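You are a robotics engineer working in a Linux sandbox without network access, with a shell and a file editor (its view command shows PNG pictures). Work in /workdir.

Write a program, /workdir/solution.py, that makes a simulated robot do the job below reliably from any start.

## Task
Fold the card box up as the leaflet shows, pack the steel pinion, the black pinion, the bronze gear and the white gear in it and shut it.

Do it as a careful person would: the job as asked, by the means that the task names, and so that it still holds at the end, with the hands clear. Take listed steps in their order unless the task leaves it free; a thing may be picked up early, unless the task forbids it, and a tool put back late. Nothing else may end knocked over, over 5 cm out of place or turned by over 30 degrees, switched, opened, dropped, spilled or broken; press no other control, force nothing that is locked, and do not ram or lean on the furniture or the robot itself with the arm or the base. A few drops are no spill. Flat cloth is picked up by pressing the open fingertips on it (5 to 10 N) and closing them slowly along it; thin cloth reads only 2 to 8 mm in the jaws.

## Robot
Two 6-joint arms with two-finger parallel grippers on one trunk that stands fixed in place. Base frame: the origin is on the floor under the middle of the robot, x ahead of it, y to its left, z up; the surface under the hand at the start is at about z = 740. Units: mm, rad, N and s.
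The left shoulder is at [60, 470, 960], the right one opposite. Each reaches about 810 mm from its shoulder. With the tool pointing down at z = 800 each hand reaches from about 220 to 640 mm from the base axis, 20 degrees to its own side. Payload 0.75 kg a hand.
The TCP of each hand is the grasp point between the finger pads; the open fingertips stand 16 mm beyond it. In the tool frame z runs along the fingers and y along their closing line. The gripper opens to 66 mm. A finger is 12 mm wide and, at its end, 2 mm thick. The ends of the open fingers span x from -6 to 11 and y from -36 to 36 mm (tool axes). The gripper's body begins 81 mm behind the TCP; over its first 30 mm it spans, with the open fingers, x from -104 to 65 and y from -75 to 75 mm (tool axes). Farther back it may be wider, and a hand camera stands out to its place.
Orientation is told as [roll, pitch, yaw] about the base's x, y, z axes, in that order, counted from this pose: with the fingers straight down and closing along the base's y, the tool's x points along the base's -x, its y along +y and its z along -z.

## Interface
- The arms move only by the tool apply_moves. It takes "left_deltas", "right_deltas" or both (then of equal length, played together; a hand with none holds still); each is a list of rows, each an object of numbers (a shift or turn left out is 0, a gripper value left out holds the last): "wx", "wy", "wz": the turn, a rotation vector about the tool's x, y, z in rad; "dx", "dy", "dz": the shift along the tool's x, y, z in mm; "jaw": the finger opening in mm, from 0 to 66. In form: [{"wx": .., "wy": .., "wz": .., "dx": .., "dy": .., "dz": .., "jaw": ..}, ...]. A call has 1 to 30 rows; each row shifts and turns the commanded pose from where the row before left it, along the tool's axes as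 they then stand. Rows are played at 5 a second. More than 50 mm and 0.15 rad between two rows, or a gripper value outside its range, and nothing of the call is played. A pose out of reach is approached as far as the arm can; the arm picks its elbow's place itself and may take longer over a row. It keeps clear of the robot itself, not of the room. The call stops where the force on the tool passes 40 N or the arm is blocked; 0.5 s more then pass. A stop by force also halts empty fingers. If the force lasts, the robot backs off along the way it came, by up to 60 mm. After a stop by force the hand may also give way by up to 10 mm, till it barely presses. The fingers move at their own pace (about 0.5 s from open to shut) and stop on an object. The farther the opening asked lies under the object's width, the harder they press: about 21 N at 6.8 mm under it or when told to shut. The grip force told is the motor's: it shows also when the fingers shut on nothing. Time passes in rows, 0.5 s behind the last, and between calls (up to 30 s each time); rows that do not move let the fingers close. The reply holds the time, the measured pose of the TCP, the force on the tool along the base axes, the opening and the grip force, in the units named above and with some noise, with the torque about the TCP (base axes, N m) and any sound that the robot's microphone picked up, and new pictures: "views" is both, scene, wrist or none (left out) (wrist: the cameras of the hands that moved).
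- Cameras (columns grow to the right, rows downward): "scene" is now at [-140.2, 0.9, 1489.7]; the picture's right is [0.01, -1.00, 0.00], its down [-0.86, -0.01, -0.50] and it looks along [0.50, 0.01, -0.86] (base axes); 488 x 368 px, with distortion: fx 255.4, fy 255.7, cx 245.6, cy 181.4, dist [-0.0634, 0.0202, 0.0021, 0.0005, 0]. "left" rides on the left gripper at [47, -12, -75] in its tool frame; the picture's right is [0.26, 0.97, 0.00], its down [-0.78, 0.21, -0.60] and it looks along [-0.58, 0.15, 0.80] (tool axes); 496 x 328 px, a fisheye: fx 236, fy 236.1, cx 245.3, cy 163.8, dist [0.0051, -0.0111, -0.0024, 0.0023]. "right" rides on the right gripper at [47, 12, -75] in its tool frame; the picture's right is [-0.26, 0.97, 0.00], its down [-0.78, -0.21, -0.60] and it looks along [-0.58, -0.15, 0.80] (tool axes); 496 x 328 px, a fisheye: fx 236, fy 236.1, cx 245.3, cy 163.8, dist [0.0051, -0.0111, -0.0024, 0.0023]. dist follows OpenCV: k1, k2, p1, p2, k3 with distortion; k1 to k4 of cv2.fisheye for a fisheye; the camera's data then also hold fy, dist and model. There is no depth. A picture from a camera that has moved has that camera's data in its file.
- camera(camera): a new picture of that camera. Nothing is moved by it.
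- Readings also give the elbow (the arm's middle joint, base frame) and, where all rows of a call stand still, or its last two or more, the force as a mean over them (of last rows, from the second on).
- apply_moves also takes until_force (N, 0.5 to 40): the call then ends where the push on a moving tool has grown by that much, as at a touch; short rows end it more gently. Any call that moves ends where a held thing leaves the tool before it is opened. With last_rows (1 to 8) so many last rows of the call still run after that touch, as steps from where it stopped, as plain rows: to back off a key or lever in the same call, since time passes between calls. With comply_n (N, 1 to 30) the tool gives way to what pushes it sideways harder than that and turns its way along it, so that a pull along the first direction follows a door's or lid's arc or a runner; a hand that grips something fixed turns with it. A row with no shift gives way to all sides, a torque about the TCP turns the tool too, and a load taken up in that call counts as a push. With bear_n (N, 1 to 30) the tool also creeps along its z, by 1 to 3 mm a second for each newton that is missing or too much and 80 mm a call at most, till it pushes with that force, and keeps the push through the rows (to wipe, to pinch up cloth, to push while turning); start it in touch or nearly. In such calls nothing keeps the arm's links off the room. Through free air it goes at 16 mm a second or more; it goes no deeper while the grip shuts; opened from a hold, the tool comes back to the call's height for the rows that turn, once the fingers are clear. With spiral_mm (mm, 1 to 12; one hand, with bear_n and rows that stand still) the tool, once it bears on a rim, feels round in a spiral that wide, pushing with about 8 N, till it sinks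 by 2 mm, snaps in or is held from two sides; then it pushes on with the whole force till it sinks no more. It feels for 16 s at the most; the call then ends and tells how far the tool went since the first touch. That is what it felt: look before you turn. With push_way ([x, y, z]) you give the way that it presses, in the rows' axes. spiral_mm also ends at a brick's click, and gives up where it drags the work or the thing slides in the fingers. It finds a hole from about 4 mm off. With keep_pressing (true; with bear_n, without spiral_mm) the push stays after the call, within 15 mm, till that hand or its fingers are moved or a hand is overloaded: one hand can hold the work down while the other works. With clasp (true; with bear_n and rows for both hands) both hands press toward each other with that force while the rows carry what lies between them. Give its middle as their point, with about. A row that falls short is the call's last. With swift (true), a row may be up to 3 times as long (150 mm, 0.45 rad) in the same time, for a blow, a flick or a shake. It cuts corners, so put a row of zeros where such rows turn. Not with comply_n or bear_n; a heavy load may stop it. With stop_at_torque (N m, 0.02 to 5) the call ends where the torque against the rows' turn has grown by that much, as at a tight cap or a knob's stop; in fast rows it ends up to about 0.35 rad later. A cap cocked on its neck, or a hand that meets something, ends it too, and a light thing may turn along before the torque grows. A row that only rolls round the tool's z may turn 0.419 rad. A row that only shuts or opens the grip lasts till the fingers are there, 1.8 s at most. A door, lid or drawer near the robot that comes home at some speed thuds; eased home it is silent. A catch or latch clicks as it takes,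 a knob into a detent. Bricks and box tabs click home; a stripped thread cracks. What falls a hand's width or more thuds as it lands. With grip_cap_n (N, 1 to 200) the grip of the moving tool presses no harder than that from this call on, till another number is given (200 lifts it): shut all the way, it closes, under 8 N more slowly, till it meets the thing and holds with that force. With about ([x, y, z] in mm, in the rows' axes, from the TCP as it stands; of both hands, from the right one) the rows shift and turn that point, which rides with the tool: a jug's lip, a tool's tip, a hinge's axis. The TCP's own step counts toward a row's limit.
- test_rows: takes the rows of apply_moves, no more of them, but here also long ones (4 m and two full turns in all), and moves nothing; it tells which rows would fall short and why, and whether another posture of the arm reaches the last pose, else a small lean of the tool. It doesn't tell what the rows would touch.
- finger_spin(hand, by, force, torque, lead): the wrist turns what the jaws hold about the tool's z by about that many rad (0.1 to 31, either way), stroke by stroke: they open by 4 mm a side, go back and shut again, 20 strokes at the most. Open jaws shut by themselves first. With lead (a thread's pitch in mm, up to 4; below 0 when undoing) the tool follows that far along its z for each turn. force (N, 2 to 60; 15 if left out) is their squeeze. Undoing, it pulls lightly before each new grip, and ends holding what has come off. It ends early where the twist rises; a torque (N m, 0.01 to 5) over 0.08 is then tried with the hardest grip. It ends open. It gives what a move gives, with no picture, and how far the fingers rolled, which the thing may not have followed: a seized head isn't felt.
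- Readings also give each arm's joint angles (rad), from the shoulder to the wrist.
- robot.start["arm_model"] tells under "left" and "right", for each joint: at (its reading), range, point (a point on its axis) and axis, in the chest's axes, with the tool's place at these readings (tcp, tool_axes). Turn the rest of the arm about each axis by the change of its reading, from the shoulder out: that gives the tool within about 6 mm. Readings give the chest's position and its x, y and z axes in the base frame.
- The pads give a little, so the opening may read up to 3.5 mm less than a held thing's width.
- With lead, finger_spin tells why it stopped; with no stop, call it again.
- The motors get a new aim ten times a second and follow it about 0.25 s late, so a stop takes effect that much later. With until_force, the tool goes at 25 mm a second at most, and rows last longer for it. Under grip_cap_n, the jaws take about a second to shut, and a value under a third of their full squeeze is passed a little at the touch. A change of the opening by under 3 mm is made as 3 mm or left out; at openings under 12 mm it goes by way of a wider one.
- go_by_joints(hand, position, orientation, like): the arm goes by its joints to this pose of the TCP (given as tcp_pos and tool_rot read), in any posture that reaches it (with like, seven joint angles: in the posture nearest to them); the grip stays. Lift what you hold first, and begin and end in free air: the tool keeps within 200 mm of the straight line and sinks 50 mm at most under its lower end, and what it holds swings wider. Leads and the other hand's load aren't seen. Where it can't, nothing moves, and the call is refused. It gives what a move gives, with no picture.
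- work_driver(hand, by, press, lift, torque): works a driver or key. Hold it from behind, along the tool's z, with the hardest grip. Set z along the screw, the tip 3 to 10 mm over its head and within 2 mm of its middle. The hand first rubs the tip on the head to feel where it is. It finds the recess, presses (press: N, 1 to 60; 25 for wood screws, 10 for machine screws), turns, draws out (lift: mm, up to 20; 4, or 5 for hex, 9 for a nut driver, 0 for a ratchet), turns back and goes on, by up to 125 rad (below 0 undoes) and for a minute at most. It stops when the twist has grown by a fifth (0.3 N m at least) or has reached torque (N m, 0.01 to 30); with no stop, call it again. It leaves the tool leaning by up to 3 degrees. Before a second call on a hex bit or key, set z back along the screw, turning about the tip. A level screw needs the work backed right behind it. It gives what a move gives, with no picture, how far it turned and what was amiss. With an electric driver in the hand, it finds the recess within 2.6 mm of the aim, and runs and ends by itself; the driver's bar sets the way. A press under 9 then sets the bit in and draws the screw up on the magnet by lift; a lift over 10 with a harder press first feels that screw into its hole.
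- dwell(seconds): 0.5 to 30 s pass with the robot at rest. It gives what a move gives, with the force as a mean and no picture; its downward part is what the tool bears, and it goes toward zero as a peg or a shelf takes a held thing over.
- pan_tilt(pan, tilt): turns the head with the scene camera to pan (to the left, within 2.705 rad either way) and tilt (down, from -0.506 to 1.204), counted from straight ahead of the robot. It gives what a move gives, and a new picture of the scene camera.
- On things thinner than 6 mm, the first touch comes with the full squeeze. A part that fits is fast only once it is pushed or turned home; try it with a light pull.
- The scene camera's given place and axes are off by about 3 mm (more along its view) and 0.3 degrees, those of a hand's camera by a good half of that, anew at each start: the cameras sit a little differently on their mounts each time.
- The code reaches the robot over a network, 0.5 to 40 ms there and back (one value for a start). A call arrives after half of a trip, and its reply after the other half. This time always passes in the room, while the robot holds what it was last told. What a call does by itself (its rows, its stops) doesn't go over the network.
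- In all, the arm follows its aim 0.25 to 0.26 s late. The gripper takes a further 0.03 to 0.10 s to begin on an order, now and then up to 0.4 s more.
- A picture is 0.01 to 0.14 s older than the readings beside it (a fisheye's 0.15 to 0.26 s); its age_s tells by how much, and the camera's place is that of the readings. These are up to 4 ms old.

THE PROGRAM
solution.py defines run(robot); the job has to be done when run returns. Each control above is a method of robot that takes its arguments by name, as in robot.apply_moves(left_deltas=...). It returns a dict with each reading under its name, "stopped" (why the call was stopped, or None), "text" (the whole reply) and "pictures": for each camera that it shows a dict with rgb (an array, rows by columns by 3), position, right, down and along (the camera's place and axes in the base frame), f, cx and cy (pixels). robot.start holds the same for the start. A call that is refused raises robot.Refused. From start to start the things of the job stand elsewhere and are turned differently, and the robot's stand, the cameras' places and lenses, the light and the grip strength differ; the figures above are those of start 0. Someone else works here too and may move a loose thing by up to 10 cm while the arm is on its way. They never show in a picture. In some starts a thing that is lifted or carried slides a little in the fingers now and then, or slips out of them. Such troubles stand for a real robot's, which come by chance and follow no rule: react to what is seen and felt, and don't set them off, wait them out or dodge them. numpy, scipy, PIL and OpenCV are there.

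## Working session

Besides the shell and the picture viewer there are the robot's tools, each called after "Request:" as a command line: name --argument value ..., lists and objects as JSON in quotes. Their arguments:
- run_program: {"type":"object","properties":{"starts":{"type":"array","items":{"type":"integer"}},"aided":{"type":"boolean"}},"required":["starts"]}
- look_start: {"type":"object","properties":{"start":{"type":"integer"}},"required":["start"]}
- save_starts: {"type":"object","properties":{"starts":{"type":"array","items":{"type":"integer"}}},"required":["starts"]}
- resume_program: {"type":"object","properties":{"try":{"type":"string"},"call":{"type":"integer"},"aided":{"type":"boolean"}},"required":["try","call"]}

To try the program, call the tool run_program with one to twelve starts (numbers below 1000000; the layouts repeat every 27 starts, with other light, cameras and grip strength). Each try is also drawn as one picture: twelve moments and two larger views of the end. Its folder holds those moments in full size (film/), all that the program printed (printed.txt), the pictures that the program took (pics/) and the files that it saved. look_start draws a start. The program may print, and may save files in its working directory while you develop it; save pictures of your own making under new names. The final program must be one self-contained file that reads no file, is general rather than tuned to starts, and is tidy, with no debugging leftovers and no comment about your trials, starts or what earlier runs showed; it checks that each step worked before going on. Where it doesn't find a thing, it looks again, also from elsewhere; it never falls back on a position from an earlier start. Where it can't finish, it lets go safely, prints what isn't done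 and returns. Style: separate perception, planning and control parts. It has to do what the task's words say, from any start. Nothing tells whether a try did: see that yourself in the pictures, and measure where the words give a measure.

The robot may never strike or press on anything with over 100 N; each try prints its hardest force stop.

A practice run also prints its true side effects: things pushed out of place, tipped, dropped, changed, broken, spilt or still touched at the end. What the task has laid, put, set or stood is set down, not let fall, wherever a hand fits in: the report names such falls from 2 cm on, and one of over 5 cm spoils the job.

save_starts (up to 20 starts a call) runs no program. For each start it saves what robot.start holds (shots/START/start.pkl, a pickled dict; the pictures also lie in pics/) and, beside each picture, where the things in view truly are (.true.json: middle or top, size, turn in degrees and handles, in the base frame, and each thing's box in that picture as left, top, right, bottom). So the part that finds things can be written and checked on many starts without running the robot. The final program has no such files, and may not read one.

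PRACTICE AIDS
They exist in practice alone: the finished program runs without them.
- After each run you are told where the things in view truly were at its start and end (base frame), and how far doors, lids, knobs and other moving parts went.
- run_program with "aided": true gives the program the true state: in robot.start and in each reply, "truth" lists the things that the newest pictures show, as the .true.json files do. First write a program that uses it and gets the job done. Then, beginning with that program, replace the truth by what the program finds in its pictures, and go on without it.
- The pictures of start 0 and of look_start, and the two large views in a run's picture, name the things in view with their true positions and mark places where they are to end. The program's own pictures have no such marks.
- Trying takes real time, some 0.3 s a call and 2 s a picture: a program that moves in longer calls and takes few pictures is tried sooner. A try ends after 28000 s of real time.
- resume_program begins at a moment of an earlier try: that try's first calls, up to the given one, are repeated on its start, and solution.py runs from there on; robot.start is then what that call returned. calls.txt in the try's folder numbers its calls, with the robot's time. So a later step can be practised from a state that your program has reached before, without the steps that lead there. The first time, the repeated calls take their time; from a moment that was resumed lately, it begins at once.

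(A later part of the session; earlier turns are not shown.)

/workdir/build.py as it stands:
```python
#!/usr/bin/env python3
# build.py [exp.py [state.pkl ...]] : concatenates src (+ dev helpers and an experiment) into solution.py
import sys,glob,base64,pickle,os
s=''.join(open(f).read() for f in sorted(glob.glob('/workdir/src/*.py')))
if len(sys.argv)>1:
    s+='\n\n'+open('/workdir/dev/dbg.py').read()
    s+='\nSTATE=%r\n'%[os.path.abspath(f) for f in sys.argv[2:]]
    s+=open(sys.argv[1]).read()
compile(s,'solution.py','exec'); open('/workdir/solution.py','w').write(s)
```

```bash
cd /workdir && ./build.py dev/full.py && cp -r src bak/src_066
```

```text
(no output)
```

Request:
run_program --starts '[8,115,229,286,18,19,21,22,23,25,26,11]' --aided true

```text
start 8: the program ran to its end; ended at 1195 s after 613 calls; force stops 0; side effects: none; picture: runs/066_start8/film.png
truly, at the start (base frame, mm): card box middle [297.0, -62.0, 741.0], turned 2.0 degrees; steel pinion middle [549.0, 44.0, 749.0], turned -165.0 degrees; card box inside top [297.0, -60.0, 743.0], turned 2.0 degrees; black pinion middle [475.0, 0.0, 749.0], turned 10.0 degrees; bronze gear middle [437.0, -300.0, 749.0], turned 117.0 degrees; white gear middle [511.0, -140.0, 749.0], turned 42.0 degrees; card box right front ear middle [409.0, -165.0, 741.0], turned to -0.0 degrees (shut 90.0, open 0.0); card box right back ear middle [400.0, 50.0, 741.0], turned to 0.0 degrees (shut 90.0, open 0.0); card box back wall middle [292.0, 47.0, 741.0], turned to -0.0 degrees (shut 90.0, open 0.0); card box inner wall middle [304.0, -229.0, 741.0], turned to -0.0 degrees (shut 90.0, open 0.0); card box wall top middle [303.0, -200.0, 741.0], turned to -0.0 degrees (shut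 90.0, open 0.0); card box front wall middle [301.0, -170.0, 741.0], turned to -0.0 degrees (shut 90.0, open 0.0); card box right lid wing middle [385.0, 157.0, 741.0], turned to 0.0 degrees (shut 90.0, open 0.0); card box lid middle [288.0, 150.0, 741.0], turned to 0.0 degrees (shut 90.0, open 0.0); card box right side middle [405.0, -57.0, 741.0], turned to -0.0 degrees (shut 90.0, open 0.0); card box left back ear middle [185.0, 41.0, 741.0], turned to 0.0 degrees (shut 90.0, open 0.0)
truly, at the end (base frame, mm): card box middle [360.0, 20.0, 741.0], turned 0.0 degrees; steel pinion middle [534.0, 537.0, 749.0], turned -161.0 degrees; card box inside top [360.0, 22.0, 743.0], turned 0.0 degrees; black pinion middle [326.0, -4.0, 752.0], turned 12.0 degrees; bronze gear middle [329.0, 53.0, 752.0], turned 116.0 degrees; white gear middle [392.0, -6.0, 752.0], turned 43.0 degrees; card box lid flap middle [359.0, 254.0, 896.0], turned to 62.1 degrees (shut 90.0, open 0.0); card box lid middle [359.0, 202.0, 823.0], turned to 6.6 degrees (shut 90.0, open 0.0); card box left lid wing middle [281.0, 191.0, 841.0], turned to 86.2 degrees (shut 90.0, open 0.0); card box right lid wing middle [438.0, 191.0, 841.0], turned to 85.9 degrees (shut 90.0, open 0.0); card box back wall middle [359.0, 124.0, 757.0], turned to 35.3 degrees (shut 90.0, open 0.0)
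truly, parts that move: card box right front ear turns from 90 (shut) to 0 (open) degrees: -0 at the start, -54.7 to 146.6 on the way, 89.6 at the end; card box right back ear turns from 90 (shut) to 0 (open) degrees: 0 at the start, -54.7 to 147.2 on the way, 86.8 at the end; card box back wall turns from 90 (shut) to 0 (open) degrees: -0 at the start, -1.4 to 90.5 on the way, 35.3 at the end; card box inner wall turns from 90 (shut) to 0 (open) degrees: -0 at the start, -0 to 98.8 on the way, 87.1 at the end; card box wall top turns from 90 (shut) to 0 (open) degrees: -0 at the start, -0.6 to 97.8 on the way, 92.2 at the end; card box front wall turns from 90 (shut) to 0 (open) degrees: -0 at the start, -0.2 to 90.5 on the way, 89.5 at the end; card box right lid wing turns from 90 (shut) to 0 (open) degrees: 0 at the start, 0 to 148.4 on the way, 85.9 at the end; card box lid turns from 90 (shut) to 0 (open) degrees: 0 at the start, -1.7 to 20.9 on the way, 6.6 at the end
packing the gears: no gear is in the fingers
packing the gears: no gear is in sight
packing the gears: the gear is no longer there
packing the gears: the gear is no longer there
packing the gears: no gear is in sight
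stopped at packing the gears
calls 613 pics 98 t 1194 real 975 {'the gears aside': 4, 'the gears': 9}

start 115: the program ran to its end; ended at 1113 s after 572 calls; force stops 0; side effects: none; picture: runs/066_start115/film.png
truly, at the start (base frame, mm): card box middle [332.0, -46.0, 741.0], turned 11.0 degrees; steel pinion middle [472.0, 158.0, 749.0], turned 116.0 degrees; card box inside top [332.0, -44.0, 743.0], turned 11.0 degrees; black pinion middle [499.0, 48.0, 749.0], turned -167.0 degrees; bronze gear middle [491.0, -34.0, 749.0], turned -73.0 degrees; white gear middle [495.0, -233.0, 749.0], turned -177.0 degrees; card box inner wall middle [366.0, -210.0, 741.0], turned to 0.0 degrees (shut 90.0, open 0.0); card box wall top middle [360.0, -181.0, 741.0], turned to 0.0 degrees (shut 90.0, open 0.0); card box front wall middle [354.0, -152.0, 741.0], turned to 0.0 degrees (shut 90.0, open 0.0); card box right front ear middle [460.0, -130.0, 741.0], turned to 0.0 degrees (shut 90.0, open 0.0); card box left front ear middle [248.0, -172.0, 741.0], turned to -0.0 degrees (shut 90.0, open 0.0); card box back wall middle [311.0, 61.0, 741.0], turned to -0.0 degrees (shut 90.0, open 0.0); card box lid middle [291.0, 161.0, 741.0], turned to 0.0 degrees (shut 90.0, open 0.0); card box left back ear middle [205.0, 38.0, 742.0], turned to 0.0 degrees (shut 90.0, open 0.0); card box right side middle [438.0, -24.0, 741.0], turned to -0.0 degrees (shut 90.0, open 0.0); card box left side middle [226.0, -67.0, 742.0], turned to -0.0 degrees (shut 90.0, open 0.0)
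truly, at the end (base frame, mm): steel pinion middle [329.0, 47.0, 752.0], turned 118.0 degrees
truly, parts that move: card box inner wall turns from 90 (shut) to 0 (open) degrees: 0 at the start, 0 to 99 on the way, 89 at the end; card box wall top turns from 90 (shut) to 0 (open) degrees: 0 at the start, -0.2 to 97.7 on the way, 90.2 at the end; card box front wall turns from 90 (shut) to 0 (open) degrees: 0 at the start, -0.1 to 90.5 on the way, 89.5 at the end; card box right front ear turns from 90 (shut) to 0 (open) degrees: 0 at the start, -69.5 to 145.4 on the way, 89.6 at the end; card box left front ear turns from 90 (shut) to 0 (open) degrees: -0 at the start, -68 to 147 on the way, 89.6 at the end; card box back wall turns from 90 (shut) to 0 (open) degrees: -0 at the start, -0.6 to 90.6 on the way, 88.7 at the end; card box lid turns from 90 (shut) to 0 (open) degrees: 0 at the start, -1.6 to 92.3 on the way, 92.1 at the end; card box left back ear turns from 90 (shut) to 0 (open) degrees: 0 at the start, -67.9 to 147.6 on the way, 87.1 at the end
setting the gears aside: stopped in row 7 (left hand): the held thing left the tool; the commanded pose is now the measured one
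DONE
calls 572 pics 77 t 1113 real 991 {'the gears aside': 5, 'the gears': 4}

start 229: the program ran to its end; ended at 1277 s after 665 calls; force stops 1, the hardest at 40 N; side effects: none; picture: runs/066_start229/film.png
truly, at the start (base frame, mm): card box middle [368.0, -177.0, 741.0], turned 14.0 degrees; steel pinion middle [568.0, 171.0, 749.0], turned -148.0 degrees; card box inside top [368.0, -175.0, 743.0], turned 14.0 degrees; black pinion middle [603.0, 52.0, 749.0], turned -98.0 degrees; bronze gear middle [583.0, -49.0, 749.0], turned -64.0 degrees; white gear middle [568.0, -163.0, 749.0], turned -59.0 degrees; card box lid flap middle [295.0, 124.0, 741.0], turned to 0.0 degrees (shut 90.0, open 0.0); card box lid middle [318.0, 29.0, 741.0], turned to 0.0 degrees (shut 90.0, open 0.0); card box right lid wing middle [412.0, 55.0, 741.0], turned to 0.0 degrees (shut 90.0, open 0.0); card box front wall middle [394.0, -282.0, 741.0], turned to -0.0 degrees (shut 90.0, open 0.0); card box left front ear middle [288.0, -307.0, 741.0], turned to -0.0 degrees (shut 90.0, open 0.0); card box left side middle [263.0, -202.0, 741.0], turned to -0.0 degrees (shut 90.0, open 0.0); card box wall top middle [401.0, -311.0, 741.0], turned to -0.0 degrees (shut 90.0, open 0.0); card box left lid wing middle [223.0, 9.0, 741.0], turned to 0.0 degrees (shut 90.0, open 0.0); card box inner wall middle [407.0, -340.0, 741.0], turned to -0.0 degrees (shut 90.0, open 0.0); card box back wall middle [343.0, -72.0, 741.0], turned to -0.0 degrees (shut 90.0, open 0.0)
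truly, at the end (base frame, mm): card box middle [377.0, -15.0, 741.0], turned -1.0 degrees; steel pinion middle [343.0, 23.0, 752.0], turned -150.0 degrees; card box inside top [377.0, -13.0, 743.0], turned -1.0 degrees; black pinion middle [407.0, 15.0, 752.0], turned -101.0 degrees; bronze gear middle [408.0, -46.0, 752.0], turned -68.0 degrees; white gear middle [343.0, -51.0, 752.0], turned -62.0 degrees; card box lid flap middle [379.0, 140.0, 929.0], turned to 90.6 degrees (shut 90.0, open 0.0); card box lid middle [379.0, 132.0, 851.0], turned to 21.7 degrees (shut 90.0, open 0.0); card box left lid wing middle [298.0, 116.0, 861.0], turned to 78.5 degrees (shut 90.0, open 0.0); card box right lid wing middle [457.0, 113.0, 861.0], turned to 85.4 degrees (shut 90.0, open 0.0)
truly, parts that move: card box lid flap turns from 90 (shut) to 0 (open) degrees: 0 at the start, -28.6 to 150.1 on the way, 90.6 at the end; card box lid turns from 90 (shut) to 0 (open) degrees: 0 at the start, -1.6 to 50.2 on the way, 21.7 at the end; card box right lid wing turns from 90 (shut) to 0 (open) degrees: 0 at the start, 0 to 148 on the way, 85.4 at the end; card box front wall turns from 90 (shut) to 0 (open) degrees: -0 at the start, -0.1 to 90.7 on the way, 89.5 at the end; card box left front ear turns from 90 (shut) to 0 (open) degrees: -0 at the start, -69.7 to 147.9 on the way, 89.6 at the end; card box left side turns from 90 (shut) to 0 (open) degrees: -0 at the start, -0 to 158.3 on the way, 89.1 at the end; card box wall top turns from 90 (shut) to 0 (open) degrees: -0 at the start, -0.2 to 97.7 on the way, 89.1 at the end; card box left lid wing turns from 90 (shut) to 0 (open) degrees: 0 at the start, 0 to 147.6 on the way, 78.5 at the end
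packing the gears: no gear is in the fingers
shutting the lid: stopped in row 11 (right hand): the force on the tool passed its limit at 40 N (the readings are from after the stop); the commanded pose is now the measured one
stopped at shutting the lid
calls 665 pics 89 t 1277 real 1169 {'the gears aside': 4, 'the gears': 5, 'the lid': 4}

start 286: the program ran to its end; ended at 1142 s after 590 calls; force stops 0; side effects: none; picture: runs/066_start286/film.png
truly, at the start (base frame, mm): card box middle [328.0, 12.0, 741.0], turned 15.0 degrees; steel pinion middle [513.0, 221.0, 749.0], turned -106.0 degrees; card box inside top [328.0, 14.0, 743.0], turned 15.0 degrees; black pinion middle [554.0, 144.0, 749.0], turned -82.0 degrees; bronze gear middle [547.0, 25.0, 749.0], turned 134.0 degrees; white gear middle [550.0, -78.0, 749.0], turned -26.0 degrees; card box right lid wing middle [365.0, 245.0, 741.0], turned to 0.0 degrees (shut 90.0, open 0.0); card box front wall middle [357.0, -92.0, 741.0], turned to -0.0 degrees (shut 90.0, open 0.0); card box wall top middle [365.0, -121.0, 741.0], turned to -0.0 degrees (shut 90.0, open 0.0); card box inner wall middle [372.0, -150.0, 741.0], turned to -0.0 degrees (shut 90.0, open 0.0); card box left front ear middle [252.0, -120.0, 741.0], turned to -0.0 degrees (shut 90.0, open 0.0); card box right back ear middle [404.0, 144.0, 741.0], turned to 0.0 degrees (shut 90.0, open 0.0); card box lid middle [272.0, 216.0, 741.0], turned to 0.0 degrees (shut 90.0, open 0.0); card box right front ear middle [461.0, -63.0, 741.0], turned to -0.0 degrees (shut 90.0, open 0.0); card box left side middle [224.0, -17.0, 741.0], turned to -0.0 degrees (shut 90.0, open 0.0); card box lid flap middle [246.0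, 311.0, 741.0], turned to 0.0 degrees (shut 90.0, open 0.0)
truly, at the end (base frame, mm): steel pinion middle [330.0, -12.0, 752.0], turned -105.0 degrees
truly, parts that move: card box right lid wing turns from 90 (shut) to 0 (open) degrees: 0 at the start, 0 to 147.6 on the way, 88.1 at the end; card box front wall turns from 90 (shut) to 0 (open) degrees: -0 at the start, -0.1 to 90.5 on the way, 89.5 at the end; card box wall top turns from 90 (shut) to 0 (open) degrees: -0 at the start, -0.6 to 97.9 on the way, 90.3 at the end; card box inner wall turns from 90 (shut) to 0 (open) degrees: -0 at the start, -0 to 98.8 on the way, 89 at the end; card box left front ear turns from 90 (shut) to 0 (open) degrees: -0 at the start, -62.3 to 147.2 on the way, 89.6 at the end; card box right back ear turns from 90 (shut) to 0 (open) degrees: 0 at the start, -70.4 to 145.1 on the way, 89.6 at the end; card box lid turns from 90 (shut) to 0 (open) degrees: 0 at the start, -1.8 to 91.5 on the way, 91.5 at the end; card box right front ear turns from 90 (shut) to 0 (open) degrees: -0 at the start, -70.4 to 146.8 on the way, 89.6 at the end
DONE
calls 590 pics 79 t 1142 real 1003 {'the gears aside': 4, 'the gears': 4}

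start 18: the program ran to its end; ended at 1135 s after 587 calls; force stops 0; side effects: none; picture: runs/066_start18/film.png
truly, at the start (base frame, mm): card box middle [269.0, -22.0, 741.0], turned -17.0 degrees; steel pinion middle [494.0, -222.0, 749.0], turned 72.0 degrees; card box inside top [269.0, -20.0, 743.0], turned -17.0 degrees; black pinion middle [507.0, 32.0, 749.0], turned -69.0 degrees; bronze gear middle [487.0, 114.0, 749.0], turned 65.0 degrees; white gear middle [456.0, -102.0, 749.0], turned 82.0 degrees; card box right lid wing middle [425.0, 154.0, 741.0], turned to 0.0 degrees (shut 90.0, open 0.0); card box lid middle [331.0, 180.0, 741.0], turned to 0.0 degrees (shut 90.0, open 0.0); card box right front ear middle [340.0, -157.0, 741.0], turned to -0.0 degrees (shut 90.0, open 0.0); card box right back ear middle [404.0, 49.0, 741.0], turned to 0.0 degrees (shut 90.0, open 0.0); card box back wall middle [301.0, 82.0, 741.0], turned to -0.0 degrees (shut 90.0, open 0.0); card box right side middle [372.0, -54.0, 741.0], turned to -0.0 degrees (shut 90.0, open 0.0); card box lid flap middle [360.0, 274.0, 741.0], turned to 0.0 degrees (shut 90.0, open 0.0); card box left lid wing middle [239.0, 212.0, 741.0], turned to 0.0 degrees (shut 90.0, open 0.0); card box front wall middle [237.0, -125.0, 741.0], turned to -0.0 degrees (shut 90.0, open 0.0); card box wall top middle [228.0, -154.0, 741.0], turned to -0.0 degrees (shut 90.0, open 0.0)
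truly, at the end (base frame, mm): bronze gear middle [325.0, 48.0, 752.0], turned 65.0 degrees
truly, parts that move: card box right lid wing turns from 90 (shut) to 0 (open) degrees: 0 at the start, 0 to 148 on the way, 88.1 at the end; card box lid turns from 90 (shut) to 0 (open) degrees: 0 at the start, -1.8 to 92.8 on the way, 92.8 at the end; card box right front ear turns from 90 (shut) to 0 (open) degrees: -0 at the start, -52.5 to 147.4 on the way, 89.6 at the end; card box right back ear turns from 90 (shut) to 0 (open) degrees: 0 at the start, -52.5 to 146.1 on the way, 89.6 at the end; card box back wall turns from 90 (shut) to 0 (open) degrees: -0 at the start, -1.5 to 90.5 on the way, 89 at the end; card box right side turns from 90 (shut) to 0 (open) degrees: -0 at the start, -0 to 152.8 on the way, 89.9 at the end; card box lid flap turns from 90 (shut) to 0 (open) degrees: 0 at the start, -28.9 to 121 on the way, 87.2 at the end; card box left lid wing turns from 90 (shut) to 0 (open) degrees: 0 at the start, 0 to 147.6 on the way, 88.1 at the end
setting the gears aside: the gear is no longer there
DONE
calls 587 pics 81 t 1135 real 962 {'the gears aside': 5, 'the gears': 4}

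start 19: the program ran to its end; ended at 1120 s after 576 calls; force stops 0; side effects: none; picture: runs/066_start19/film.png
truly, at the start (base frame, mm): card box middle [330.0, -117.0, 741.0], turned -16.0 degrees; steel pinion middle [518.0, 217.0, 749.0], turned 156.0 degrees; card box inside top [331.0, -116.0, 743.0], turned -16.0 degrees; black pinion middle [549.0, 77.0, 749.0], turned -112.0 degrees; bronze gear middle [551.0, -3.0, 749.0], turned 179.0 degrees; white gear middle [529.0, -175.0, 749.0], turned -103.0 degrees; card box lid middle [388.0, 86.0, 741.0], turned to 0.0 degrees (shut 90.0, open 0.0); card box left lid wing middle [296.0, 116.0, 741.0], turned to 0.0 degrees (shut 90.0, open 0.0); card box right front ear middle [405.0, -250.0, 741.0], turned to -0.0 degrees (shut 90.0, open 0.0); card box front wall middle [301.0, -221.0, 741.0], turned to -0.0 degrees (shut 90.0, open 0.0); card box back wall middle [360.0, -13.0, 741.0], turned to -0.0 degrees (shut 90.0, open 0.0); card box wall top middle [292.0, -250.0, 741.0], turned to -0.0 degrees (shut 90.0, open 0.0); card box lid flap middle [415.0, 180.0, 741.0], turned to 0.0 degrees (shut 90.0, open 0.0); card box left back ear middle [256.0, 16.0, 741.0], turned to 0.0 degrees (shut 90.0, open 0.0); card box inner wall middle [284.0, -278.0, 741.0], turned to -0.0 degrees (shut 90.0, open 0.0); card box right side middle [434.0, -147.0, 741.0], turned to -0.0 degrees (shut 90.0, open 0.0)
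truly, at the end (base frame, mm): steel pinion middle [329.0, 50.0, 752.0], turned 158.0 degrees
truly, parts that move: card box lid turns from 90 (shut) to 0 (open) degrees: 0 at the start, -1.8 to 91.8 on the way, 91.6 at the end; card box left lid wing turns from 90 (shut) to 0 (open) degrees: 0 at the start, 0 to 148.1 on the way, 88.1 at the end; card box right front ear turns from 90 (shut) to 0 (open) degrees: -0 at the start, -45.6 to 146.3 on the way, 89.6 at the end; card box front wall turns from 90 (shut) to 0 (open) degrees: -0 at the start, -0.2 to 90.5 on the way, 89.5 at the end; card box back wall turns from 90 (shut) to 0 (open) degrees: -0 at the start, -1 to 91.2 on the way, 89.5 at the end; card box wall top turns from 90 (shut) to 0 (open) degrees: -0 at the start, -0.2 to 97.7 on the way, 91.4 at the end; card box lid flap turns from 90 (shut) to 0 (open) degrees: 0 at the start, -31.9 to 123.3 on the way, 88.5 at the end; card box left back ear turns from 90 (shut) to 0 (open) degrees: 0 at the start, -59.2 to 147.3 on the way, 89.6 at the end
DONE
calls 576 pics 77 t 1120 real 993 {'the gears aside': 4, 'the gears': 4}

start 21: the program ran to its end; ended at 1144 s after 594 calls; force stops 0; side effects: none; picture: runs/066_start21/film.png
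truly, at the start (base frame, mm): card box middle [327.0, -9.0, 741.0], turned -27.0 degrees; steel pinion middle [569.0, 97.0, 749.0], turned 27.0 degrees; card box inside top [328.0, -8.0, 743.0], turned -27.0 degrees; black pinion middle [557.0, 198.0, 749.0], turned -14.0 degrees; bronze gear middle [545.0, -72.0, 749.0], turned 109.0 degrees; white gear middle [556.0, -229.0, 749.0], turned 121.0 degrees; card box lid middle [422.0, 179.0, 741.0], turned to -0.0 degrees (shut 90.0, open 0.0); card box left lid wing middle [337.0, 226.0, 741.0], turned to 0.0 degrees (shut 90.0, open 0.0); card box back wall middle [376.0, 87.0, 741.0], turned to -0.0 degrees (shut 90.0, open 0.0); card box left back ear middle [279.0, 135.0, 741.0], turned to 0.0 degrees (shut 90.0, open 0.0); card box lid flap middle [466.0, 267.0, 741.0], turned to 0.0 degrees (shut 90.0, open 0.0); card box right front ear middle [375.0, -154.0, 741.0], turned to -0.0 degrees (shut 90.0, open 0.0); card box right lid wing middle [511.0, 138.0, 741.0], turned to 0.0 degrees (shut 90.0, open 0.0); card box right back ear middle [472.0, 38.0, 741.0], turned to 0.0 degrees (shut 90.0, open 0.0); card box wall top middle [265.0, -133.0, 741.0], turned to 0.0 degrees (shut 90.0, open 0.0); card box front wall middle [278.0, -106.0, 741.0], turned to -0.0 degrees (shut 90.0, open 0.0)
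truly, at the end (base frame, mm): black pinion middle [337.0, 56.0, 752.0], turned -12.0 degrees
truly, parts that move: card box lid turns from 90 (shut) to 0 (open) degrees: -0 at the start, -10.5 to 92.4 on the way, 92.4 at the end; card box left lid wing turns from 90 (shut) to 0 (open) degrees: 0 at the start, 0 to 149 on the way, 88.1 at the end; card box back wall turns from 90 (shut) to 0 (open) degrees: -0 at the start, -1.3 to 90.7 on the way, 88.5 at the end; card box left back ear turns from 90 (shut) to 0 (open) degrees: 0 at the start, -64.2 to 146.8 on the way, 89.5 at the end; card box lid flap turns from 90 (shut) to 0 (open) degrees: 0 at the start, -34 to 119.9 on the way, 87.5 at the end; card box right front ear turns from 90 (shut) to 0 (open) degrees: -0 at the start, -57.7 to 146.2 on the way, 89.6 at the end; card box right lid wing turns from 90 (shut) to 0 (open) degrees: 0 at the start, 0 to 146.9 on the way, 88.1 at the end; card box right back ear turns from 90 (shut) to 0 (open) degrees: 0 at the start, -57.6 to 146.6 on the way, 89.5 at the end
DONE
calls 594 pics 79 t 1144 real 971 {'the gears aside': 4, 'the near wing': 2, 'the gears': 4}

start 22: the program ran to its end; ended at 1306 s after 693 calls; force stops 1, the hardest at 40 N; side effects: none; picture: runs/066_start22/film.png
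truly, at the start (base frame, mm): card box middle [321.0, -93.0, 741.0], turned -1.0 degrees; steel pinion middle [515.0, 148.0, 749.0], turned -117.0 degrees; card box inside top [321.0, -91.0, 743.0], turned -1.0 degrees; black pinion middle [507.0, 51.0, 749.0], turned 58.0 degrees; bronze gear middle [513.0, -46.0, 749.0], turned -88.0 degrees; white gear middle [531.0, -189.0, 749.0], turned 155.0 degrees; card box lid middle [323.0, 119.0, 741.0], turned to 0.0 degrees (shut 90.0, open 0.0); card box right lid wing middle [420.0, 121.0, 741.0], turned to 0.0 degrees (shut 90.0, open 0.0); card box right front ear middle [428.0, -201.0, 741.0], turned to -0.0 degrees (shut 90.0, open 0.0); card box lid flap middle [324.0, 217.0, 741.0], turned to 0.0 degrees (shut 90.0, open 0.0); card box back wall middle [322.0, 16.0, 741.0], turned to -0.0 degrees (shut 90.0, open 0.0); card box left lid wing middle [226.0, 123.0, 741.0], turned to 0.0 degrees (shut 90.0, open 0.0); card box inner wall middle [320.0, -260.0, 741.0], turned to -0.0 degrees (shut 90.0, open 0.0); card box right back ear middle [430.0, 14.0, 741.0], turned to 0.0 degrees (shut 90.0, open 0.0); card box wall top middle [320.0, -231.0, 741.0], turned to -0.0 degrees (shut 90.0, open 0.0); card box left back ear middle [214.0, 16.0, 741.0], turned to 0.0 degrees (shut 90.0, open 0.0)
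truly, at the end (base frame, mm): card box middle [371.0, -48.0, 741.0], turned 2.0 degrees; steel pinion middle [399.0, -17.0, 752.0], turned -117.0 degrees; card box inside top [371.0, -46.0, 743.0], turned 2.0 degrees; black pinion middle [339.0, -16.0, 752.0], turned 61.0 degrees; bronze gear middle [402.0, -79.0, 752.0], turned -88.0 degrees; white gear middle [340.0, -76.0, 752.0], turned 157.0 degrees; card box lid flap middle [366.0, 108.0, 929.0], turned to 91.8 degrees (shut 90.0, open 0.0); card box wall top middle [373.0, -126.0, 795.0], turned to 87.5 degrees (shut 90.0, open 0.0); card box front wall middle [373.0, -129.0, 768.0], turned to 89.5 degrees (shut 90.0, open 0.0); card box lid middle [366.0, 100.0, 851.0], turned to 21.0 degrees (shut 90.0, open 0.0); card box inner wall middle [373.0, -122.0, 769.0], turned to 91.8 degrees (shut 90.0, open 0.0); card box left lid wing middle [285.0, 80.0, 862.0], turned to 78.1 degrees (shut 90.0, open 0.0)
truly, parts that move: card box lid turns from 90 (shut) to 0 (open) degrees: 0 at the start, -1.8 to 51.7 on the way, 21 at the end; card box right lid wing turns from 90 (shut) to 0 (open) degrees: 0 at the start, 0 to 148.4 on the way, 85.9 at the end; card box right front ear turns from 90 (shut) to 0 (open) degrees: -0 at the start, -50.1 to 147 on the way, 89.6 at the end; card box lid flap turns from 90 (shut) to 0 (open) degrees: 0 at the start, -29.6 to 163.9 on the way, 91.8 at the end; card box back wall turns from 90 (shut) to 0 (open) degrees: -0 at the start, -1.9 to 91.4 on the way, 46.6 at the end; card box left lid wing turns from 90 (shut) to 0 (open) degrees: 0 at the start, 0 to 147 on the way, 78.1 at the end; card box inner wall turns from 90 (shut) to 0 (open) degrees: -0 at the start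, -0 to 98.9 on the way, 91.8 at the end; card box right back ear turns from 90 (shut) to 0 (open) degrees: 0 at the start, -50 to 146.5 on the way, 87 at the end
packing the gears: no gear is in the fingers
shutting the lid: stopped in row 11 (right hand): the force on the tool passed its limit at 40 N (the readings are from after the stop); the commanded pose is now the measured one
stopped at shutting the lid
calls 693 pics 91 t 1306 real 1173 {'the gears aside': 4, 'the gears': 5, 'the lid': 4}

start 23: the program ran to its end; ended at 1123 s after 570 calls; force stops 0; side effects: none; picture: runs/066_start23/film.png
truly, at the start (base frame, mm): card box middle [347.0, 82.0, 741.0], turned -25.0 degrees; steel pinion middle [577.0, 219.0, 749.0], turned -61.0 degrees; card box inside top [348.0, 83.0, 743.0], turned -25.0 degrees; black pinion middle [565.0, 126.0, 749.0], turned 65.0 degrees; bronze gear middle [545.0, 36.0, 749.0], turned 146.0 degrees; white gear middle [567.0, -104.0, 749.0], turned -95.0 degrees; card box lid middle [435.0, 274.0, 741.0], turned to 0.0 degrees (shut 90.0, open 0.0); card box right lid wing middle [525.0, 237.0, 741.0], turned to 0.0 degrees (shut 90.0, open 0.0); card box lid flap middle [476.0, 363.0, 741.0], turned to 0.0 degrees (shut 90.0, open 0.0); card box back wall middle [392.0, 180.0, 741.0], turned to -0.0 degrees (shut 90.0, open 0.0); card box left lid wing middle [348.0, 318.0, 741.0], turned to 0.0 degrees (shut 90.0, open 0.0); card box right front ear middle [401.0, -61.0, 741.0], turned to -0.0 degrees (shut 90.0, open 0.0); card box wall top middle [290.0, -44.0, 741.0], turned to -0.0 degrees (shut 90.0, open 0.0); card box front wall middle [302.0, -17.0, 741.0], turned to -0.0 degrees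 (shut 90.0, open 0.0); card box inner wall middle [278.0, -71.0, 741.0], turned to -0.0 degrees (shut 90.0, open 0.0); card box right back ear middle [490.0, 135.0, 741.0], turned to 0.0 degrees (shut 90.0, open 0.0)
truly, at the end (base frame, mm): steel pinion middle [328.0, -14.0, 752.0], turned -63.0 degrees
truly, parts that move: card box lid turns from 90 (shut) to 0 (open) degrees: 0 at the start, -1.8 to 93.3 on the way, 93.3 at the end; card box right lid wing turns from 90 (shut) to 0 (open) degrees: 0 at the start, 0 to 145.9 on the way, 88.1 at the end; card box lid flap turns from 90 (shut) to 0 (open) degrees: 0 at the start, -33.1 to 128.2 on the way, 86.8 at the end; card box back wall turns from 90 (shut) to 0 (open) degrees: -0 at the start, -0.5 to 90.7 on the way, 89.1 at the end; card box left lid wing turns from 90 (shut) to 0 (open) degrees: 0 at the start, 0 to 148.5 on the way, 88.1 at the end; card box right front ear turns from 90 (shut) to 0 (open) degrees: -0 at the start, -71.6 to 148.1 on the way, 89.6 at the end; card box wall top turns from 90 (shut) to 0 (open) degrees: -0 at the start, -0.2 to 97.8 on the way, 90.5 at the end; card box front wall turns from 90 (shut) to 0 (open) degrees: -0 at the start, -0.2 to 90.5 on the way, 89.5 at the end
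packing the gears: no gear is in the fingers
DONE
calls 570 pics 79 t 1123 real 966 {'the gears aside': 4, 'the gears': 5}

start 25: the program ran to its end; ended at 1127 s after 591 calls; force stops 0; side effects: none; picture: runs/066_start25/film.png
truly, at the start (base frame, mm): card box middle [289.0, 119.0, 741.0], turned 26.0 degrees; steel pinion middle [481.0, 212.0, 749.0], turned -45.0 degrees; card box inside top [288.0, 121.0, 743.0], turned 26.0 degrees; black pinion middle [546.0, 91.0, 749.0], turned -94.0 degrees; bronze gear middle [511.0, -30.0, 749.0], turned 35.0 degrees; white gear middle [518.0, -120.0, 749.0], turned -113.0 degrees; card box left front ear middle [238.0, -25.0, 741.0], turned to -0.0 degrees (shut 90.0, open 0.0); card box wall top middle [349.0, -5.0, 741.0], turned to -0.0 degrees (shut 90.0, open 0.0); card box inner wall middle [362.0, -32.0, 741.0], turned to -0.0 degrees (shut 90.0, open 0.0); card box front wall middle [336.0, 22.0, 741.0], turned to -0.0 degrees (shut 90.0, open 0.0); card box right back ear middle [339.0, 263.0, 741.0], turned to 0.0 degrees (shut 90.0, open 0.0); card box right side middle [386.0, 166.0, 741.0], turned to -0.0 degrees (shut 90.0, open 0.0); card box left side middle [191.0, 72.0, 741.0], turned to -0.0 degrees (shut 90.0, open 0.0); card box back wall middle [241.0, 217.0, 741.0], turned to -0.0 degrees (shut 90.0, open 0.0); card box right front ear middle [433.0, 70.0, 741.0], turned to -0.0 degrees (shut 90.0, open 0.0); card box right lid wing middle [283.0, 355.0, 741.0], turned to 0.0 degrees (shut 90.0, open 0.0)
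truly, at the end (base frame, mm): steel pinion middle [327.0, 55.0, 752.0], turned -45.0 degrees
truly, parts that move: card box left front ear turns from 90 (shut) to 0 (open) degrees: -0 at the start, -55 to 147.7 on the way, 89.6 at the end; card box wall top turns from 90 (shut) to 0 (open) degrees: -0 at the start, -0.2 to 97.7 on the way, 90.5 at the end; card box inner wall turns from 90 (shut) to 0 (open) degrees: -0 at the start, -0 to 98.8 on the way, 88.7 at the end; card box front wall turns from 90 (shut) to 0 (open) degrees: -0 at the start, -0.1 to 90.5 on the way, 89.5 at the end; card box right back ear turns from 90 (shut) to 0 (open) degrees: 0 at the start, -70.1 to 145.9 on the way, 89.5 at the end; card box right side turns from 90 (shut) to 0 (open) degrees: -0 at the start, -0 to 158.5 on the way, 89.9 at the end; card box left side turns from 90 (shut) to 0 (open) degrees: -0 at the start, -0 to 153.9 on the way, 89.8 at the end; card box back wall turns from 90 (shut) to 0 (open) degrees: -0 at the start, -1.4 to 90.5 on the way, 87.7 at the end
setting the gears aside: stopped in row 7 (left hand): the held thing left the tool; the commanded pose is now the measured one
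packing the gears: the gear is no longer there
packing the gears: stopped in row 5 (right hand): the held thing left the tool; the commanded pose is now the measured one
DONE
calls 591 pics 83 t 1128 real 967 {'the gears aside': 5, 'the gears': 6}

start 26: the program ran to its end; ended at 1082 s after 549 calls; force stops 0; side effects: none; picture: runs/066_start26/film.png
truly, at the start (base frame, mm): card box middle [275.0, -37.0, 741.0], turned -11.0 degrees; steel pinion middle [520.0, -26.0, 749.0], turned 145.0 degrees; card box inside top [276.0, -36.0, 743.0], turned -11.0 degrees; black pinion middle [537.0, 107.0, 749.0], turned -23.0 degrees; bronze gear middle [515.0, -134.0, 749.0], turned -31.0 degrees; white gear middle [425.0, -266.0, 749.0], turned 163.0 degrees; card box back wall middle [295.0, 69.0, 741.0], turned to -0.0 degrees (shut 90.0, open 0.0); card box right back ear middle [401.0, 49.0, 741.0], turned to 0.0 degrees (shut 90.0, open 0.0); card box lid middle [314.0, 170.0, 741.0], turned to 0.0 degrees (shut 90.0, open 0.0); card box right lid wing middle [410.0, 156.0, 741.0], turned to 0.0 degrees (shut 90.0, open 0.0); card box right side middle [382.0, -57.0, 741.0], turned to -0.0 degrees (shut 90.0, open 0.0); card box left back ear middle [189.0, 88.0, 741.0], turned to 0.0 degrees (shut 90.0, open 0.0); card box left lid wing middle [219.0, 192.0, 741.0], turned to 0.0 degrees (shut 90.0, open 0.0); card box lid flap middle [332.0, 267.0, 741.0], turned to 0.0 degrees (shut 90.0, open 0.0); card box right front ear middle [362.0, -163.0, 741.0], turned to -0.0 degrees (shut 90.0, open 0.0); card box left side middle [169.0, -17.0, 741.0], turned to -0.0 degrees (shut 90.0, open 0.0)
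truly, at the end (base frame, mm): black pinion middle [395.0, 49.0, 752.0], turned -19.0 degrees
truly, parts that move: card box back wall turns from 90 (shut) to 0 (open) degrees: -0 at the start, -0.9 to 90.7 on the way, 89.2 at the end; card box right back ear turns from 90 (shut) to 0 (open) degrees: 0 at the start, -59.1 to 148.2 on the way, 89.6 at the end; card box lid turns from 90 (shut) to 0 (open) degrees: 0 at the start, -2 to 91 on the way, 90.9 at the end; card box right lid wing turns from 90 (shut) to 0 (open) degrees: 0 at the start, 0 to 147 on the way, 88 at the end; card box right side turns from 90 (shut) to 0 (open) degrees: -0 at the start, -0 to 154.9 on the way, 89.8 at the end; card box left back ear turns from 90 (shut) to 0 (open) degrees: 0 at the start, -59.7 to 146.7 on the way, 86.5 at the end; card box left lid wing turns from 90 (shut) to 0 (open) degrees: 0 at the start, 0 to 148.6 on the way, 88 at the end; card box lid flap turns from 90 (shut) to 0 (open) degrees: 0 at the start, -33.6 to 126.3 on the way, 89.1 at the end
DONE
calls 549 pics 75 t 1082 real 934 {'the gears aside': 4, 'the gears': 4}

start 11: the program ran to its end; ended at 1106 s after 575 calls; force stops 0; side effects: none; picture: runs/066_start11/film.png
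truly, at the start (base frame, mm): card box middle [342.0, -103.0, 741.0], turned 9.0 degrees; steel pinion middle [508.0, 215.0, 749.0], turned -77.0 degrees; card box inside top [342.0, -101.0, 743.0], turned 9.0 degrees; black pinion middle [473.0, 148.0, 749.0], turned -107.0 degrees; bronze gear middle [500.0, -1.0, 749.0], turned -25.0 degrees; white gear middle [521.0, -77.0, 749.0], turned 4.0 degrees; card box lid middle [308.0, 105.0, 741.0], turned to 0.0 degrees (shut 90.0, open 0.0); card box lid flap middle [291.0, 202.0, 741.0], turned to 0.0 degrees (shut 90.0, open 0.0); card box right lid wing middle [403.0, 125.0, 741.0], turned to 0.0 degrees (shut 90.0, open 0.0); card box left side middle [235.0, -121.0, 741.0], turned to -0.0 degrees (shut 90.0, open 0.0); card box left lid wing middle [211.0, 93.0, 741.0], turned to 0.0 degrees (shut 90.0, open 0.0); card box back wall middle [324.0, 4.0, 741.0], turned to -0.0 degrees (shut 90.0, open 0.0); card box left back ear middle [218.0, -15.0, 741.0], turned to 0.0 degrees (shut 90.0, open 0.0); card box right back ear middle [431.0, 21.0, 741.0], turned to 0.0 degrees (shut 90.0, open 0.0); card box left front ear middle [253.0, -227.0, 741.0], turned to -0.0 degrees (shut 90.0, open 0.0); card box front wall middle [360.0, -210.0, 741.0], turned to -0.0 degrees (shut 90.0, open 0.0)
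truly, at the end (base frame, mm): steel pinion middle [337.0, -17.0, 752.0], turned -70.0 degrees
truly, parts that move: card box lid turns from 90 (shut) to 0 (open) degrees: 0 at the start, -2.2 to 91.5 on the way, 91.5 at the end; card box lid flap turns from 90 (shut) to 0 (open) degrees: 0 at the start, -31.5 to 122.9 on the way, 88.5 at the end; card box right lid wing turns from 90 (shut) to 0 (open) degrees: 0 at the start, 0 to 148.2 on the way, 88 at the end; card box left side turns from 90 (shut) to 0 (open) degrees: -0 at the start, -0 to 155 on the way, 89.9 at the end; card box left lid wing turns from 90 (shut) to 0 (open) degrees: 0 at the start, 0 to 147.8 on the way, 88.1 at the end; card box back wall turns from 90 (shut) to 0 (open) degrees: -0 at the start, -0.9 to 90.6 on the way, 88.8 at the end; card box left back ear turns from 90 (shut) to 0 (open) degrees: 0 at the start, -58.6 to 148.5 on the way, 89.5 at the end; card box right back ear turns from 90 (shut) to 0 (open) degrees: 0 at the start, -52.8 to 145.8 on the way, 89.5 at the end
DONE
calls 575 pics 77 t 1106 real 950 {'the gears aside': 4, 'the gears': 4}
```

```bash
cd /workdir; cat lg.sh; grep -n "==" runs/066_start229/log.txt | tail -8; awk '/shutting the lid/{f=1} f' runs/066_start229/log.txt | cut -c1-230 | head -60
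```

```text
#!/bin/bash
# lg.sh run from to : compact log between call numbers
awk -v a=$2 -v b=$3 '/^#/{n=substr($1,2)+0} n>=a&&n<=b' runs/$1*/log.txt | sed -E 's/(left|right) joints allow a turn about the tool.s z of: \[[^]]*\]( \| )?//g; s/<[a-z_]+:[0-9]+//; s/the commanded pose is now.*//; s/ +$//' | grep -v "pic scene$" | cut -c1-190
552:== 513 t994 packing the gears
570:== 529 t1020 packing the gears
586:== 542 t1037 packing the gears
607:== 561 t1066 shutting the lid
643:== 595 t1136 shutting the lid
683:== 632 t1216 shutting the lid
720:== 665 t1277 shutting the lid
722:== 665 t1277 end
== 561 t1066 shutting the lid
#562 approach:1169<lower_lid:1623  L(-2,316,106) e(0,2,-5) F(-8,0,3) j57 R(3,-116,75) e(4,-1,-5) F(-5,-4,4) j0  
#563 approach:1170<lower_lid:1623 pic scene  
#564 lower_lid:1624<shut:1649  L(-2,256,74) e(-1,2,-5) F(-7,1,5) j57 R(0,-86,38) e(0,-2,-4) F(-7,-9,6) j0 box(358,14,1,0) 
#565 lower_lid:1624<shut:1649  L(-1,254,82) e(1,1,3) F(5,1,-8) j57 R(-1,-86,40) e(-1,-1,-2) F(9,4,-8) j0 br(391,-7,752,0) 
#566 lower_lid:1624<shut:1649  L(-4,253,77) e(-2,1,-2) F(-6,2,4) j57 R(-1,-86,41) e(0,0,-1) F(-1,-2,-2) j0 box(358,16,1,0) st(323,54,752,0) bl(387,50,752,0) wh(326,-14,752,0) 
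#567 lower_lid:1624<shut:1649  L(2,252,82) e(4,0,3) F(-2,1,-7) j57  
#568 lower_lid:1624<shut:1649  L(-3,252,78) e(-2,0,-2) F(3,0,3) j57  
#569 lower_lid:1625<shut:1649  L(-3,87,72) e(-1,5,-1) F(-6,6,6) j57 Bk=90 Lid=13 fB=90 br(391,-5,752,0) 
#570 lower_lid:1627<shut:1649  L(-3,66,67) e(-3,3,1) F(-8,18,9) j58 R(-1,-85,45) e(0,3,3) F(2,-6,-8) j0 box(357,18,1,0) Lid=39 st(322,56,752,0) bl(386,52,752,0) 
#571 lower_lid:1627<shut:1649  L(-3,67,69) e(4,4,5) F(2,14,-0) j56 R(-1,-85,46) e(2,2,4) F(3,-9,-6) j0 box(362,17,-1,0) nW=83 fB=101 st(328,55,752,0) bl(392,50,752,0) br(394,-8,752,0) wh(329,-13,752,0) 
#572 lower_lid:1627<shut:1649  L(-3,69,71) e(9,6,10) F(-5,23,3) j55 R(-1,-84,46) e(3,0,4) F(3,-11,-5) j0 box(365,15,-2,0) fB=109 st(332,55,752,0) bl(396,47,752,0) br(397,-10,752,0) wh(331,-14,752,0) 
#573 lower_lid:1627<shut:1649  L(-3,70,73) e(12,8,15) F(-6,30,11) j55 R(-1,-85,46) e(4,-1,4) F(2,-14,-4) j0 box(368,13,-3,0) nW=82 st(335,53,752,0) bl(399,45,752,0) br(399,-12,752,0) wh(334,-16,752,0) 
#574 lower_lid:1628<shut:1649  L(-9,88,59) e(3,4,1) F(2,1,6) j54 R(4,-100,70) e(0,3,-0) F(7,6,-7) j0 box(362,-9,-3,0) Lid=34 fB=90 st(329,31,752,0) bl(393,22,752,0) br(393,-37,752,0) wh(327,-40,752,0) 
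#575 tuck_flap:1634<shut:1650  R(-1,-11,117) e(4,0,4) F(-4,-6,8) j66 box(363,-26,-1,0) Bk=82 Lid=16 Fl=148 st(329,13,752,0) bl(393,7,752,0) br(395,-53,752,0) wh(330,-59,752,0) 
#576 tuck_flap:1634<shut:1650  R(-2,-10,117) e(3,1,3) F(14,12,4) j66  
#577 tuck_flap:1634<shut:1650  R(-2,-11,117) e(3,0,3) F(0,-9,9) j66  
#578 tuck_flap:1634<shut:1650  R(-2,-11,117) e(3,0,3) F(-3,-12,12) j66 Lid=18 
#579 tuck_flap:1634<shut:1650  R(-1,-10,116) e(3,1,3) F(13,4,18) j66 Bk=81 
#580 tuck_flap:1636<shut:1650  R(-1,-11,113) e(3,0,8) F(12,9,10) j57 Lid=21 Fl=142 
#581 tuck_flap:1637<shut:1650  R(-12,5,94) e(-8,5,-7) F(9,10,-4) j36 box(361,-27,0,0) Lid=19 Fl=98 st(327,12,752,0) bl(391,6,752,0) 
#582 tuck_flap:1638<shut:1650  R(-11,-2,69) e(-7,5,-0) F(1,1,5) j39 Lid=30 
#583 tuck_flap:1639<shut:1650  R(-2,4,79) e(2,1,1) F(-9,-14,2) j10 Bk=84 Lid=6 
#584 shut:1651<close:1074  R(-6,20,55) e(-1,0,-2) F(-1,0,3) j10 box(363,-45,1,0) Bk=67 Lid=16 fB=88 st(328,-7,752,0) bl(392,-12,752,0) br(396,-70,752,0) wh(331,-78,752,0) 
#585 shut:1652<close:1074  L(-6,126,54) e(0,5,-5) F(4,-1,-2) j53 R(-6,19,55) e(-1,0,-2) F(-4,-6,-1) j10  
#586 shut:1652<close:1074 dwell L(-6,126,54) e(-1,5,-4) F(2,0,-2) j53 R(-6,20,56) e(-1,1,-1) F(-2,-3,-2) j10  
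#587 shut:1654<close:1074  L(-4,185,105) e(0,3,-3) F(7,-6,-5) j54 Bk=48 Lid=18 Fl=90 
#588 let_go:1203<close:1074  L(-5,187,106) e(0,5,-3) F(8,-5,-6) j54 fB=87 
#589 let_go:1205<close:1074  L(-53,570,170) e(1,4,-0) F(3,1,-6) j64 Bk=45 
#590 let_go:1203<close:1074  R(-6,20,56) e(0,1,-0) F(0,1,-0) j10  
#591 let_go:1205<close:1074  R(-74,-472,170) e(-1,2,0) F(6,0,-5) j66  
#592 look:1151<close:1074 pic scene  
#593 inspect:1141<look:1161  R(-122,-44,127) e(1,1,-2) F(-2,-10,0) j66  
#594 inspect:1141<look:1161 pic right  
#595 inspect:1142<look:1161  R(-74,-469,168) e(-1,4,-2) F(-8,3,-2) j66  
   LOOK (364,-46,1.0) err(-0.3,-0.4,-0.1) Fr=90 Rim=89 In=90 Bk=45 Lid=18 Fl=91 fS=91 fW=86 fB=88 fF=83[-7?] nS=87[-3] nW=88[+6] nB=87 nF=87 
== 595 t1136 shutting the lid
#596 approach:1169<slide_tray:1540  R(-2,-80,101) e(-1,-1,1) F(-8,-8,0) j40  
#597 approach:1170<slide_tray:1540 pic scene  
#598 slide_tray:1541<fetch:1554  R(-2,-79,26) e(-1,0,-4) F(1,2,4) j40  
#599 slide_tray:1541<fetch:1554  R(-2,-79,28) e(-1,0,-2) F(8,10,-5) j40  
#600 slide_tray:1541<fetch:1554  R(-2,-79,29) e(-1,0,-1) F(2,2,-7) j40  
#601 slide_tray:1542<fetch:1554  R(-1,-79,30) e(0,0,0) F(1,2,-2) j9 In=89 
#602 slide_tray:1547<fetch:1554  R(-1,-79,32) e(3,-1,2) F(-10,-13,0) j9 box(363,13,0,1) st(329,52,753,1) bl(393,46,753,1) br(395,-13,754,1) wh(330,-19,754,1) 
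#603 let_go:1203<fetch:1555  R(-1,-77,32) e(3,1,2) F(-8,-10,1) j23 Rim=91 br(395,-12,752,0) wh(330,-19,752,0) 
#604 let_go:1205<fetch:1555  R(-67,-532,171) e(-2,2,1) F(8,0,-4) j66  
#605 look:1151<fetch:1556 pic scene  
   LOOK (364,13,-0.2) err(-0.5,-1.0,-0.3) Fr=89 Rim=89 In=90 Bk=44 Lid=18 Fl=91 fS=90 fW=86 fB=88 fF=82[-7?] nS=87[-3?] nW=88[+6] nB=87 nF=87 
#606 approach:1169<lower_lid:1623  L(0,260,171) e(2,1,-2) F(-8,0,1) j58 R(0,-115,79) e(0,1,-1) F(-6,-6,4) j0  
#607 approach:1170<lower_lid:1623 pic scene  
#608 lower_lid:1624<shut:1649  L(2,217,122) e(3,3,-1) F(-6,3,4) j58 R(-1,-86,40) e(0,0,-2) F(-7,-10,5) j0 box(363,14,0,0) 
#609 lower_lid:1624<shut:1649  L(-2,213,123) e(-1,0,0) F(10,0,-7) j58 R(-1,-86,41) e(0,0,-1) F(7,5,-7) j0 bl(393,48,752,0) 
#610 lower_lid:1625<shut:1649  L(-3,76,69) e(-1,1,-1) F(-6,5,5) j55 Bk=90 Lid=27 fB=90 nB=90 
#611 lower_lid:1627<shut:1649  L(-4,66,66) e(-3,2,0) F(-9,19,9) j59 R(-1,-84,43) e(0,2,1) F(-4,-12,0) j0 Lid=40 st(329,54,752,0) br(395,-10,752,0) wh(330,-17,752,0) 
#612 lower_lid:1627<shut:1649  L(-4,67,68) e(2,4,5) F(-4,17,-0) j55 R(-1,-85,43) e(1,1,1) F(-2,-12,-0) j0 box(366,15,-1,0) fB=98 nB=98 st(333,53,752,0) bl(397,47,752,0) br(398,-12,752,0) wh(333,-18,752,0) 
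#613 lower_lid:1627<shut:1649  L(-4,69,70) e(8,6,9) F(-5,22,5) j54 R(-2,-84,43) e(3,-1,1) F(0,-14,1) j0 box(371,13,-3,0) fB=109 nB=108 st(338,53,752,0) bl(402,44,752,0) br(402,-15,752,0) wh(336,-19,752,0) 
#614 lower_lid:1627<shut:1649  L(-4,70,73) e(11,8,14) F(-4,26,9) j54 R(-1,-84,43) e(4,-2,1) F(-1,-16,1) j0 box(373,11,-4,0) nW=80 st(341,52,752,0) bl(405,42,752,0) br(404,-17,752,0) wh(338,-20,752,0) 
#615 lower_lid:1628<shut:1649  L(-9,86,61) e(3,4,2) F(2,2,6) j53 R(2,-102,70) e(-2,3,-0) F(8,6,-8) j0 box(367,-8,-5,0) Lid=35 fB=90 nB=91 st(336,32,752,0) bl(399,21,752,0) br(397,-39,752,0) wh(331,-41,752,0) 
#616 tuck_flap:1634<shut:1650  R(-6,-18,113) e(1,-1,2) F(1,0,4) j60 box(370,-19,-1,0) Bk=88 Lid=18 Fl=150 st(337,19,752,0) bl(401,12,752,0) br(402,-48,752,0) wh(337,-54,752,0) 
#617 tuck_flap:1636<shut:1650  R(-7,-16,108) e(1,1,4) F(5,4,10) j53  
```

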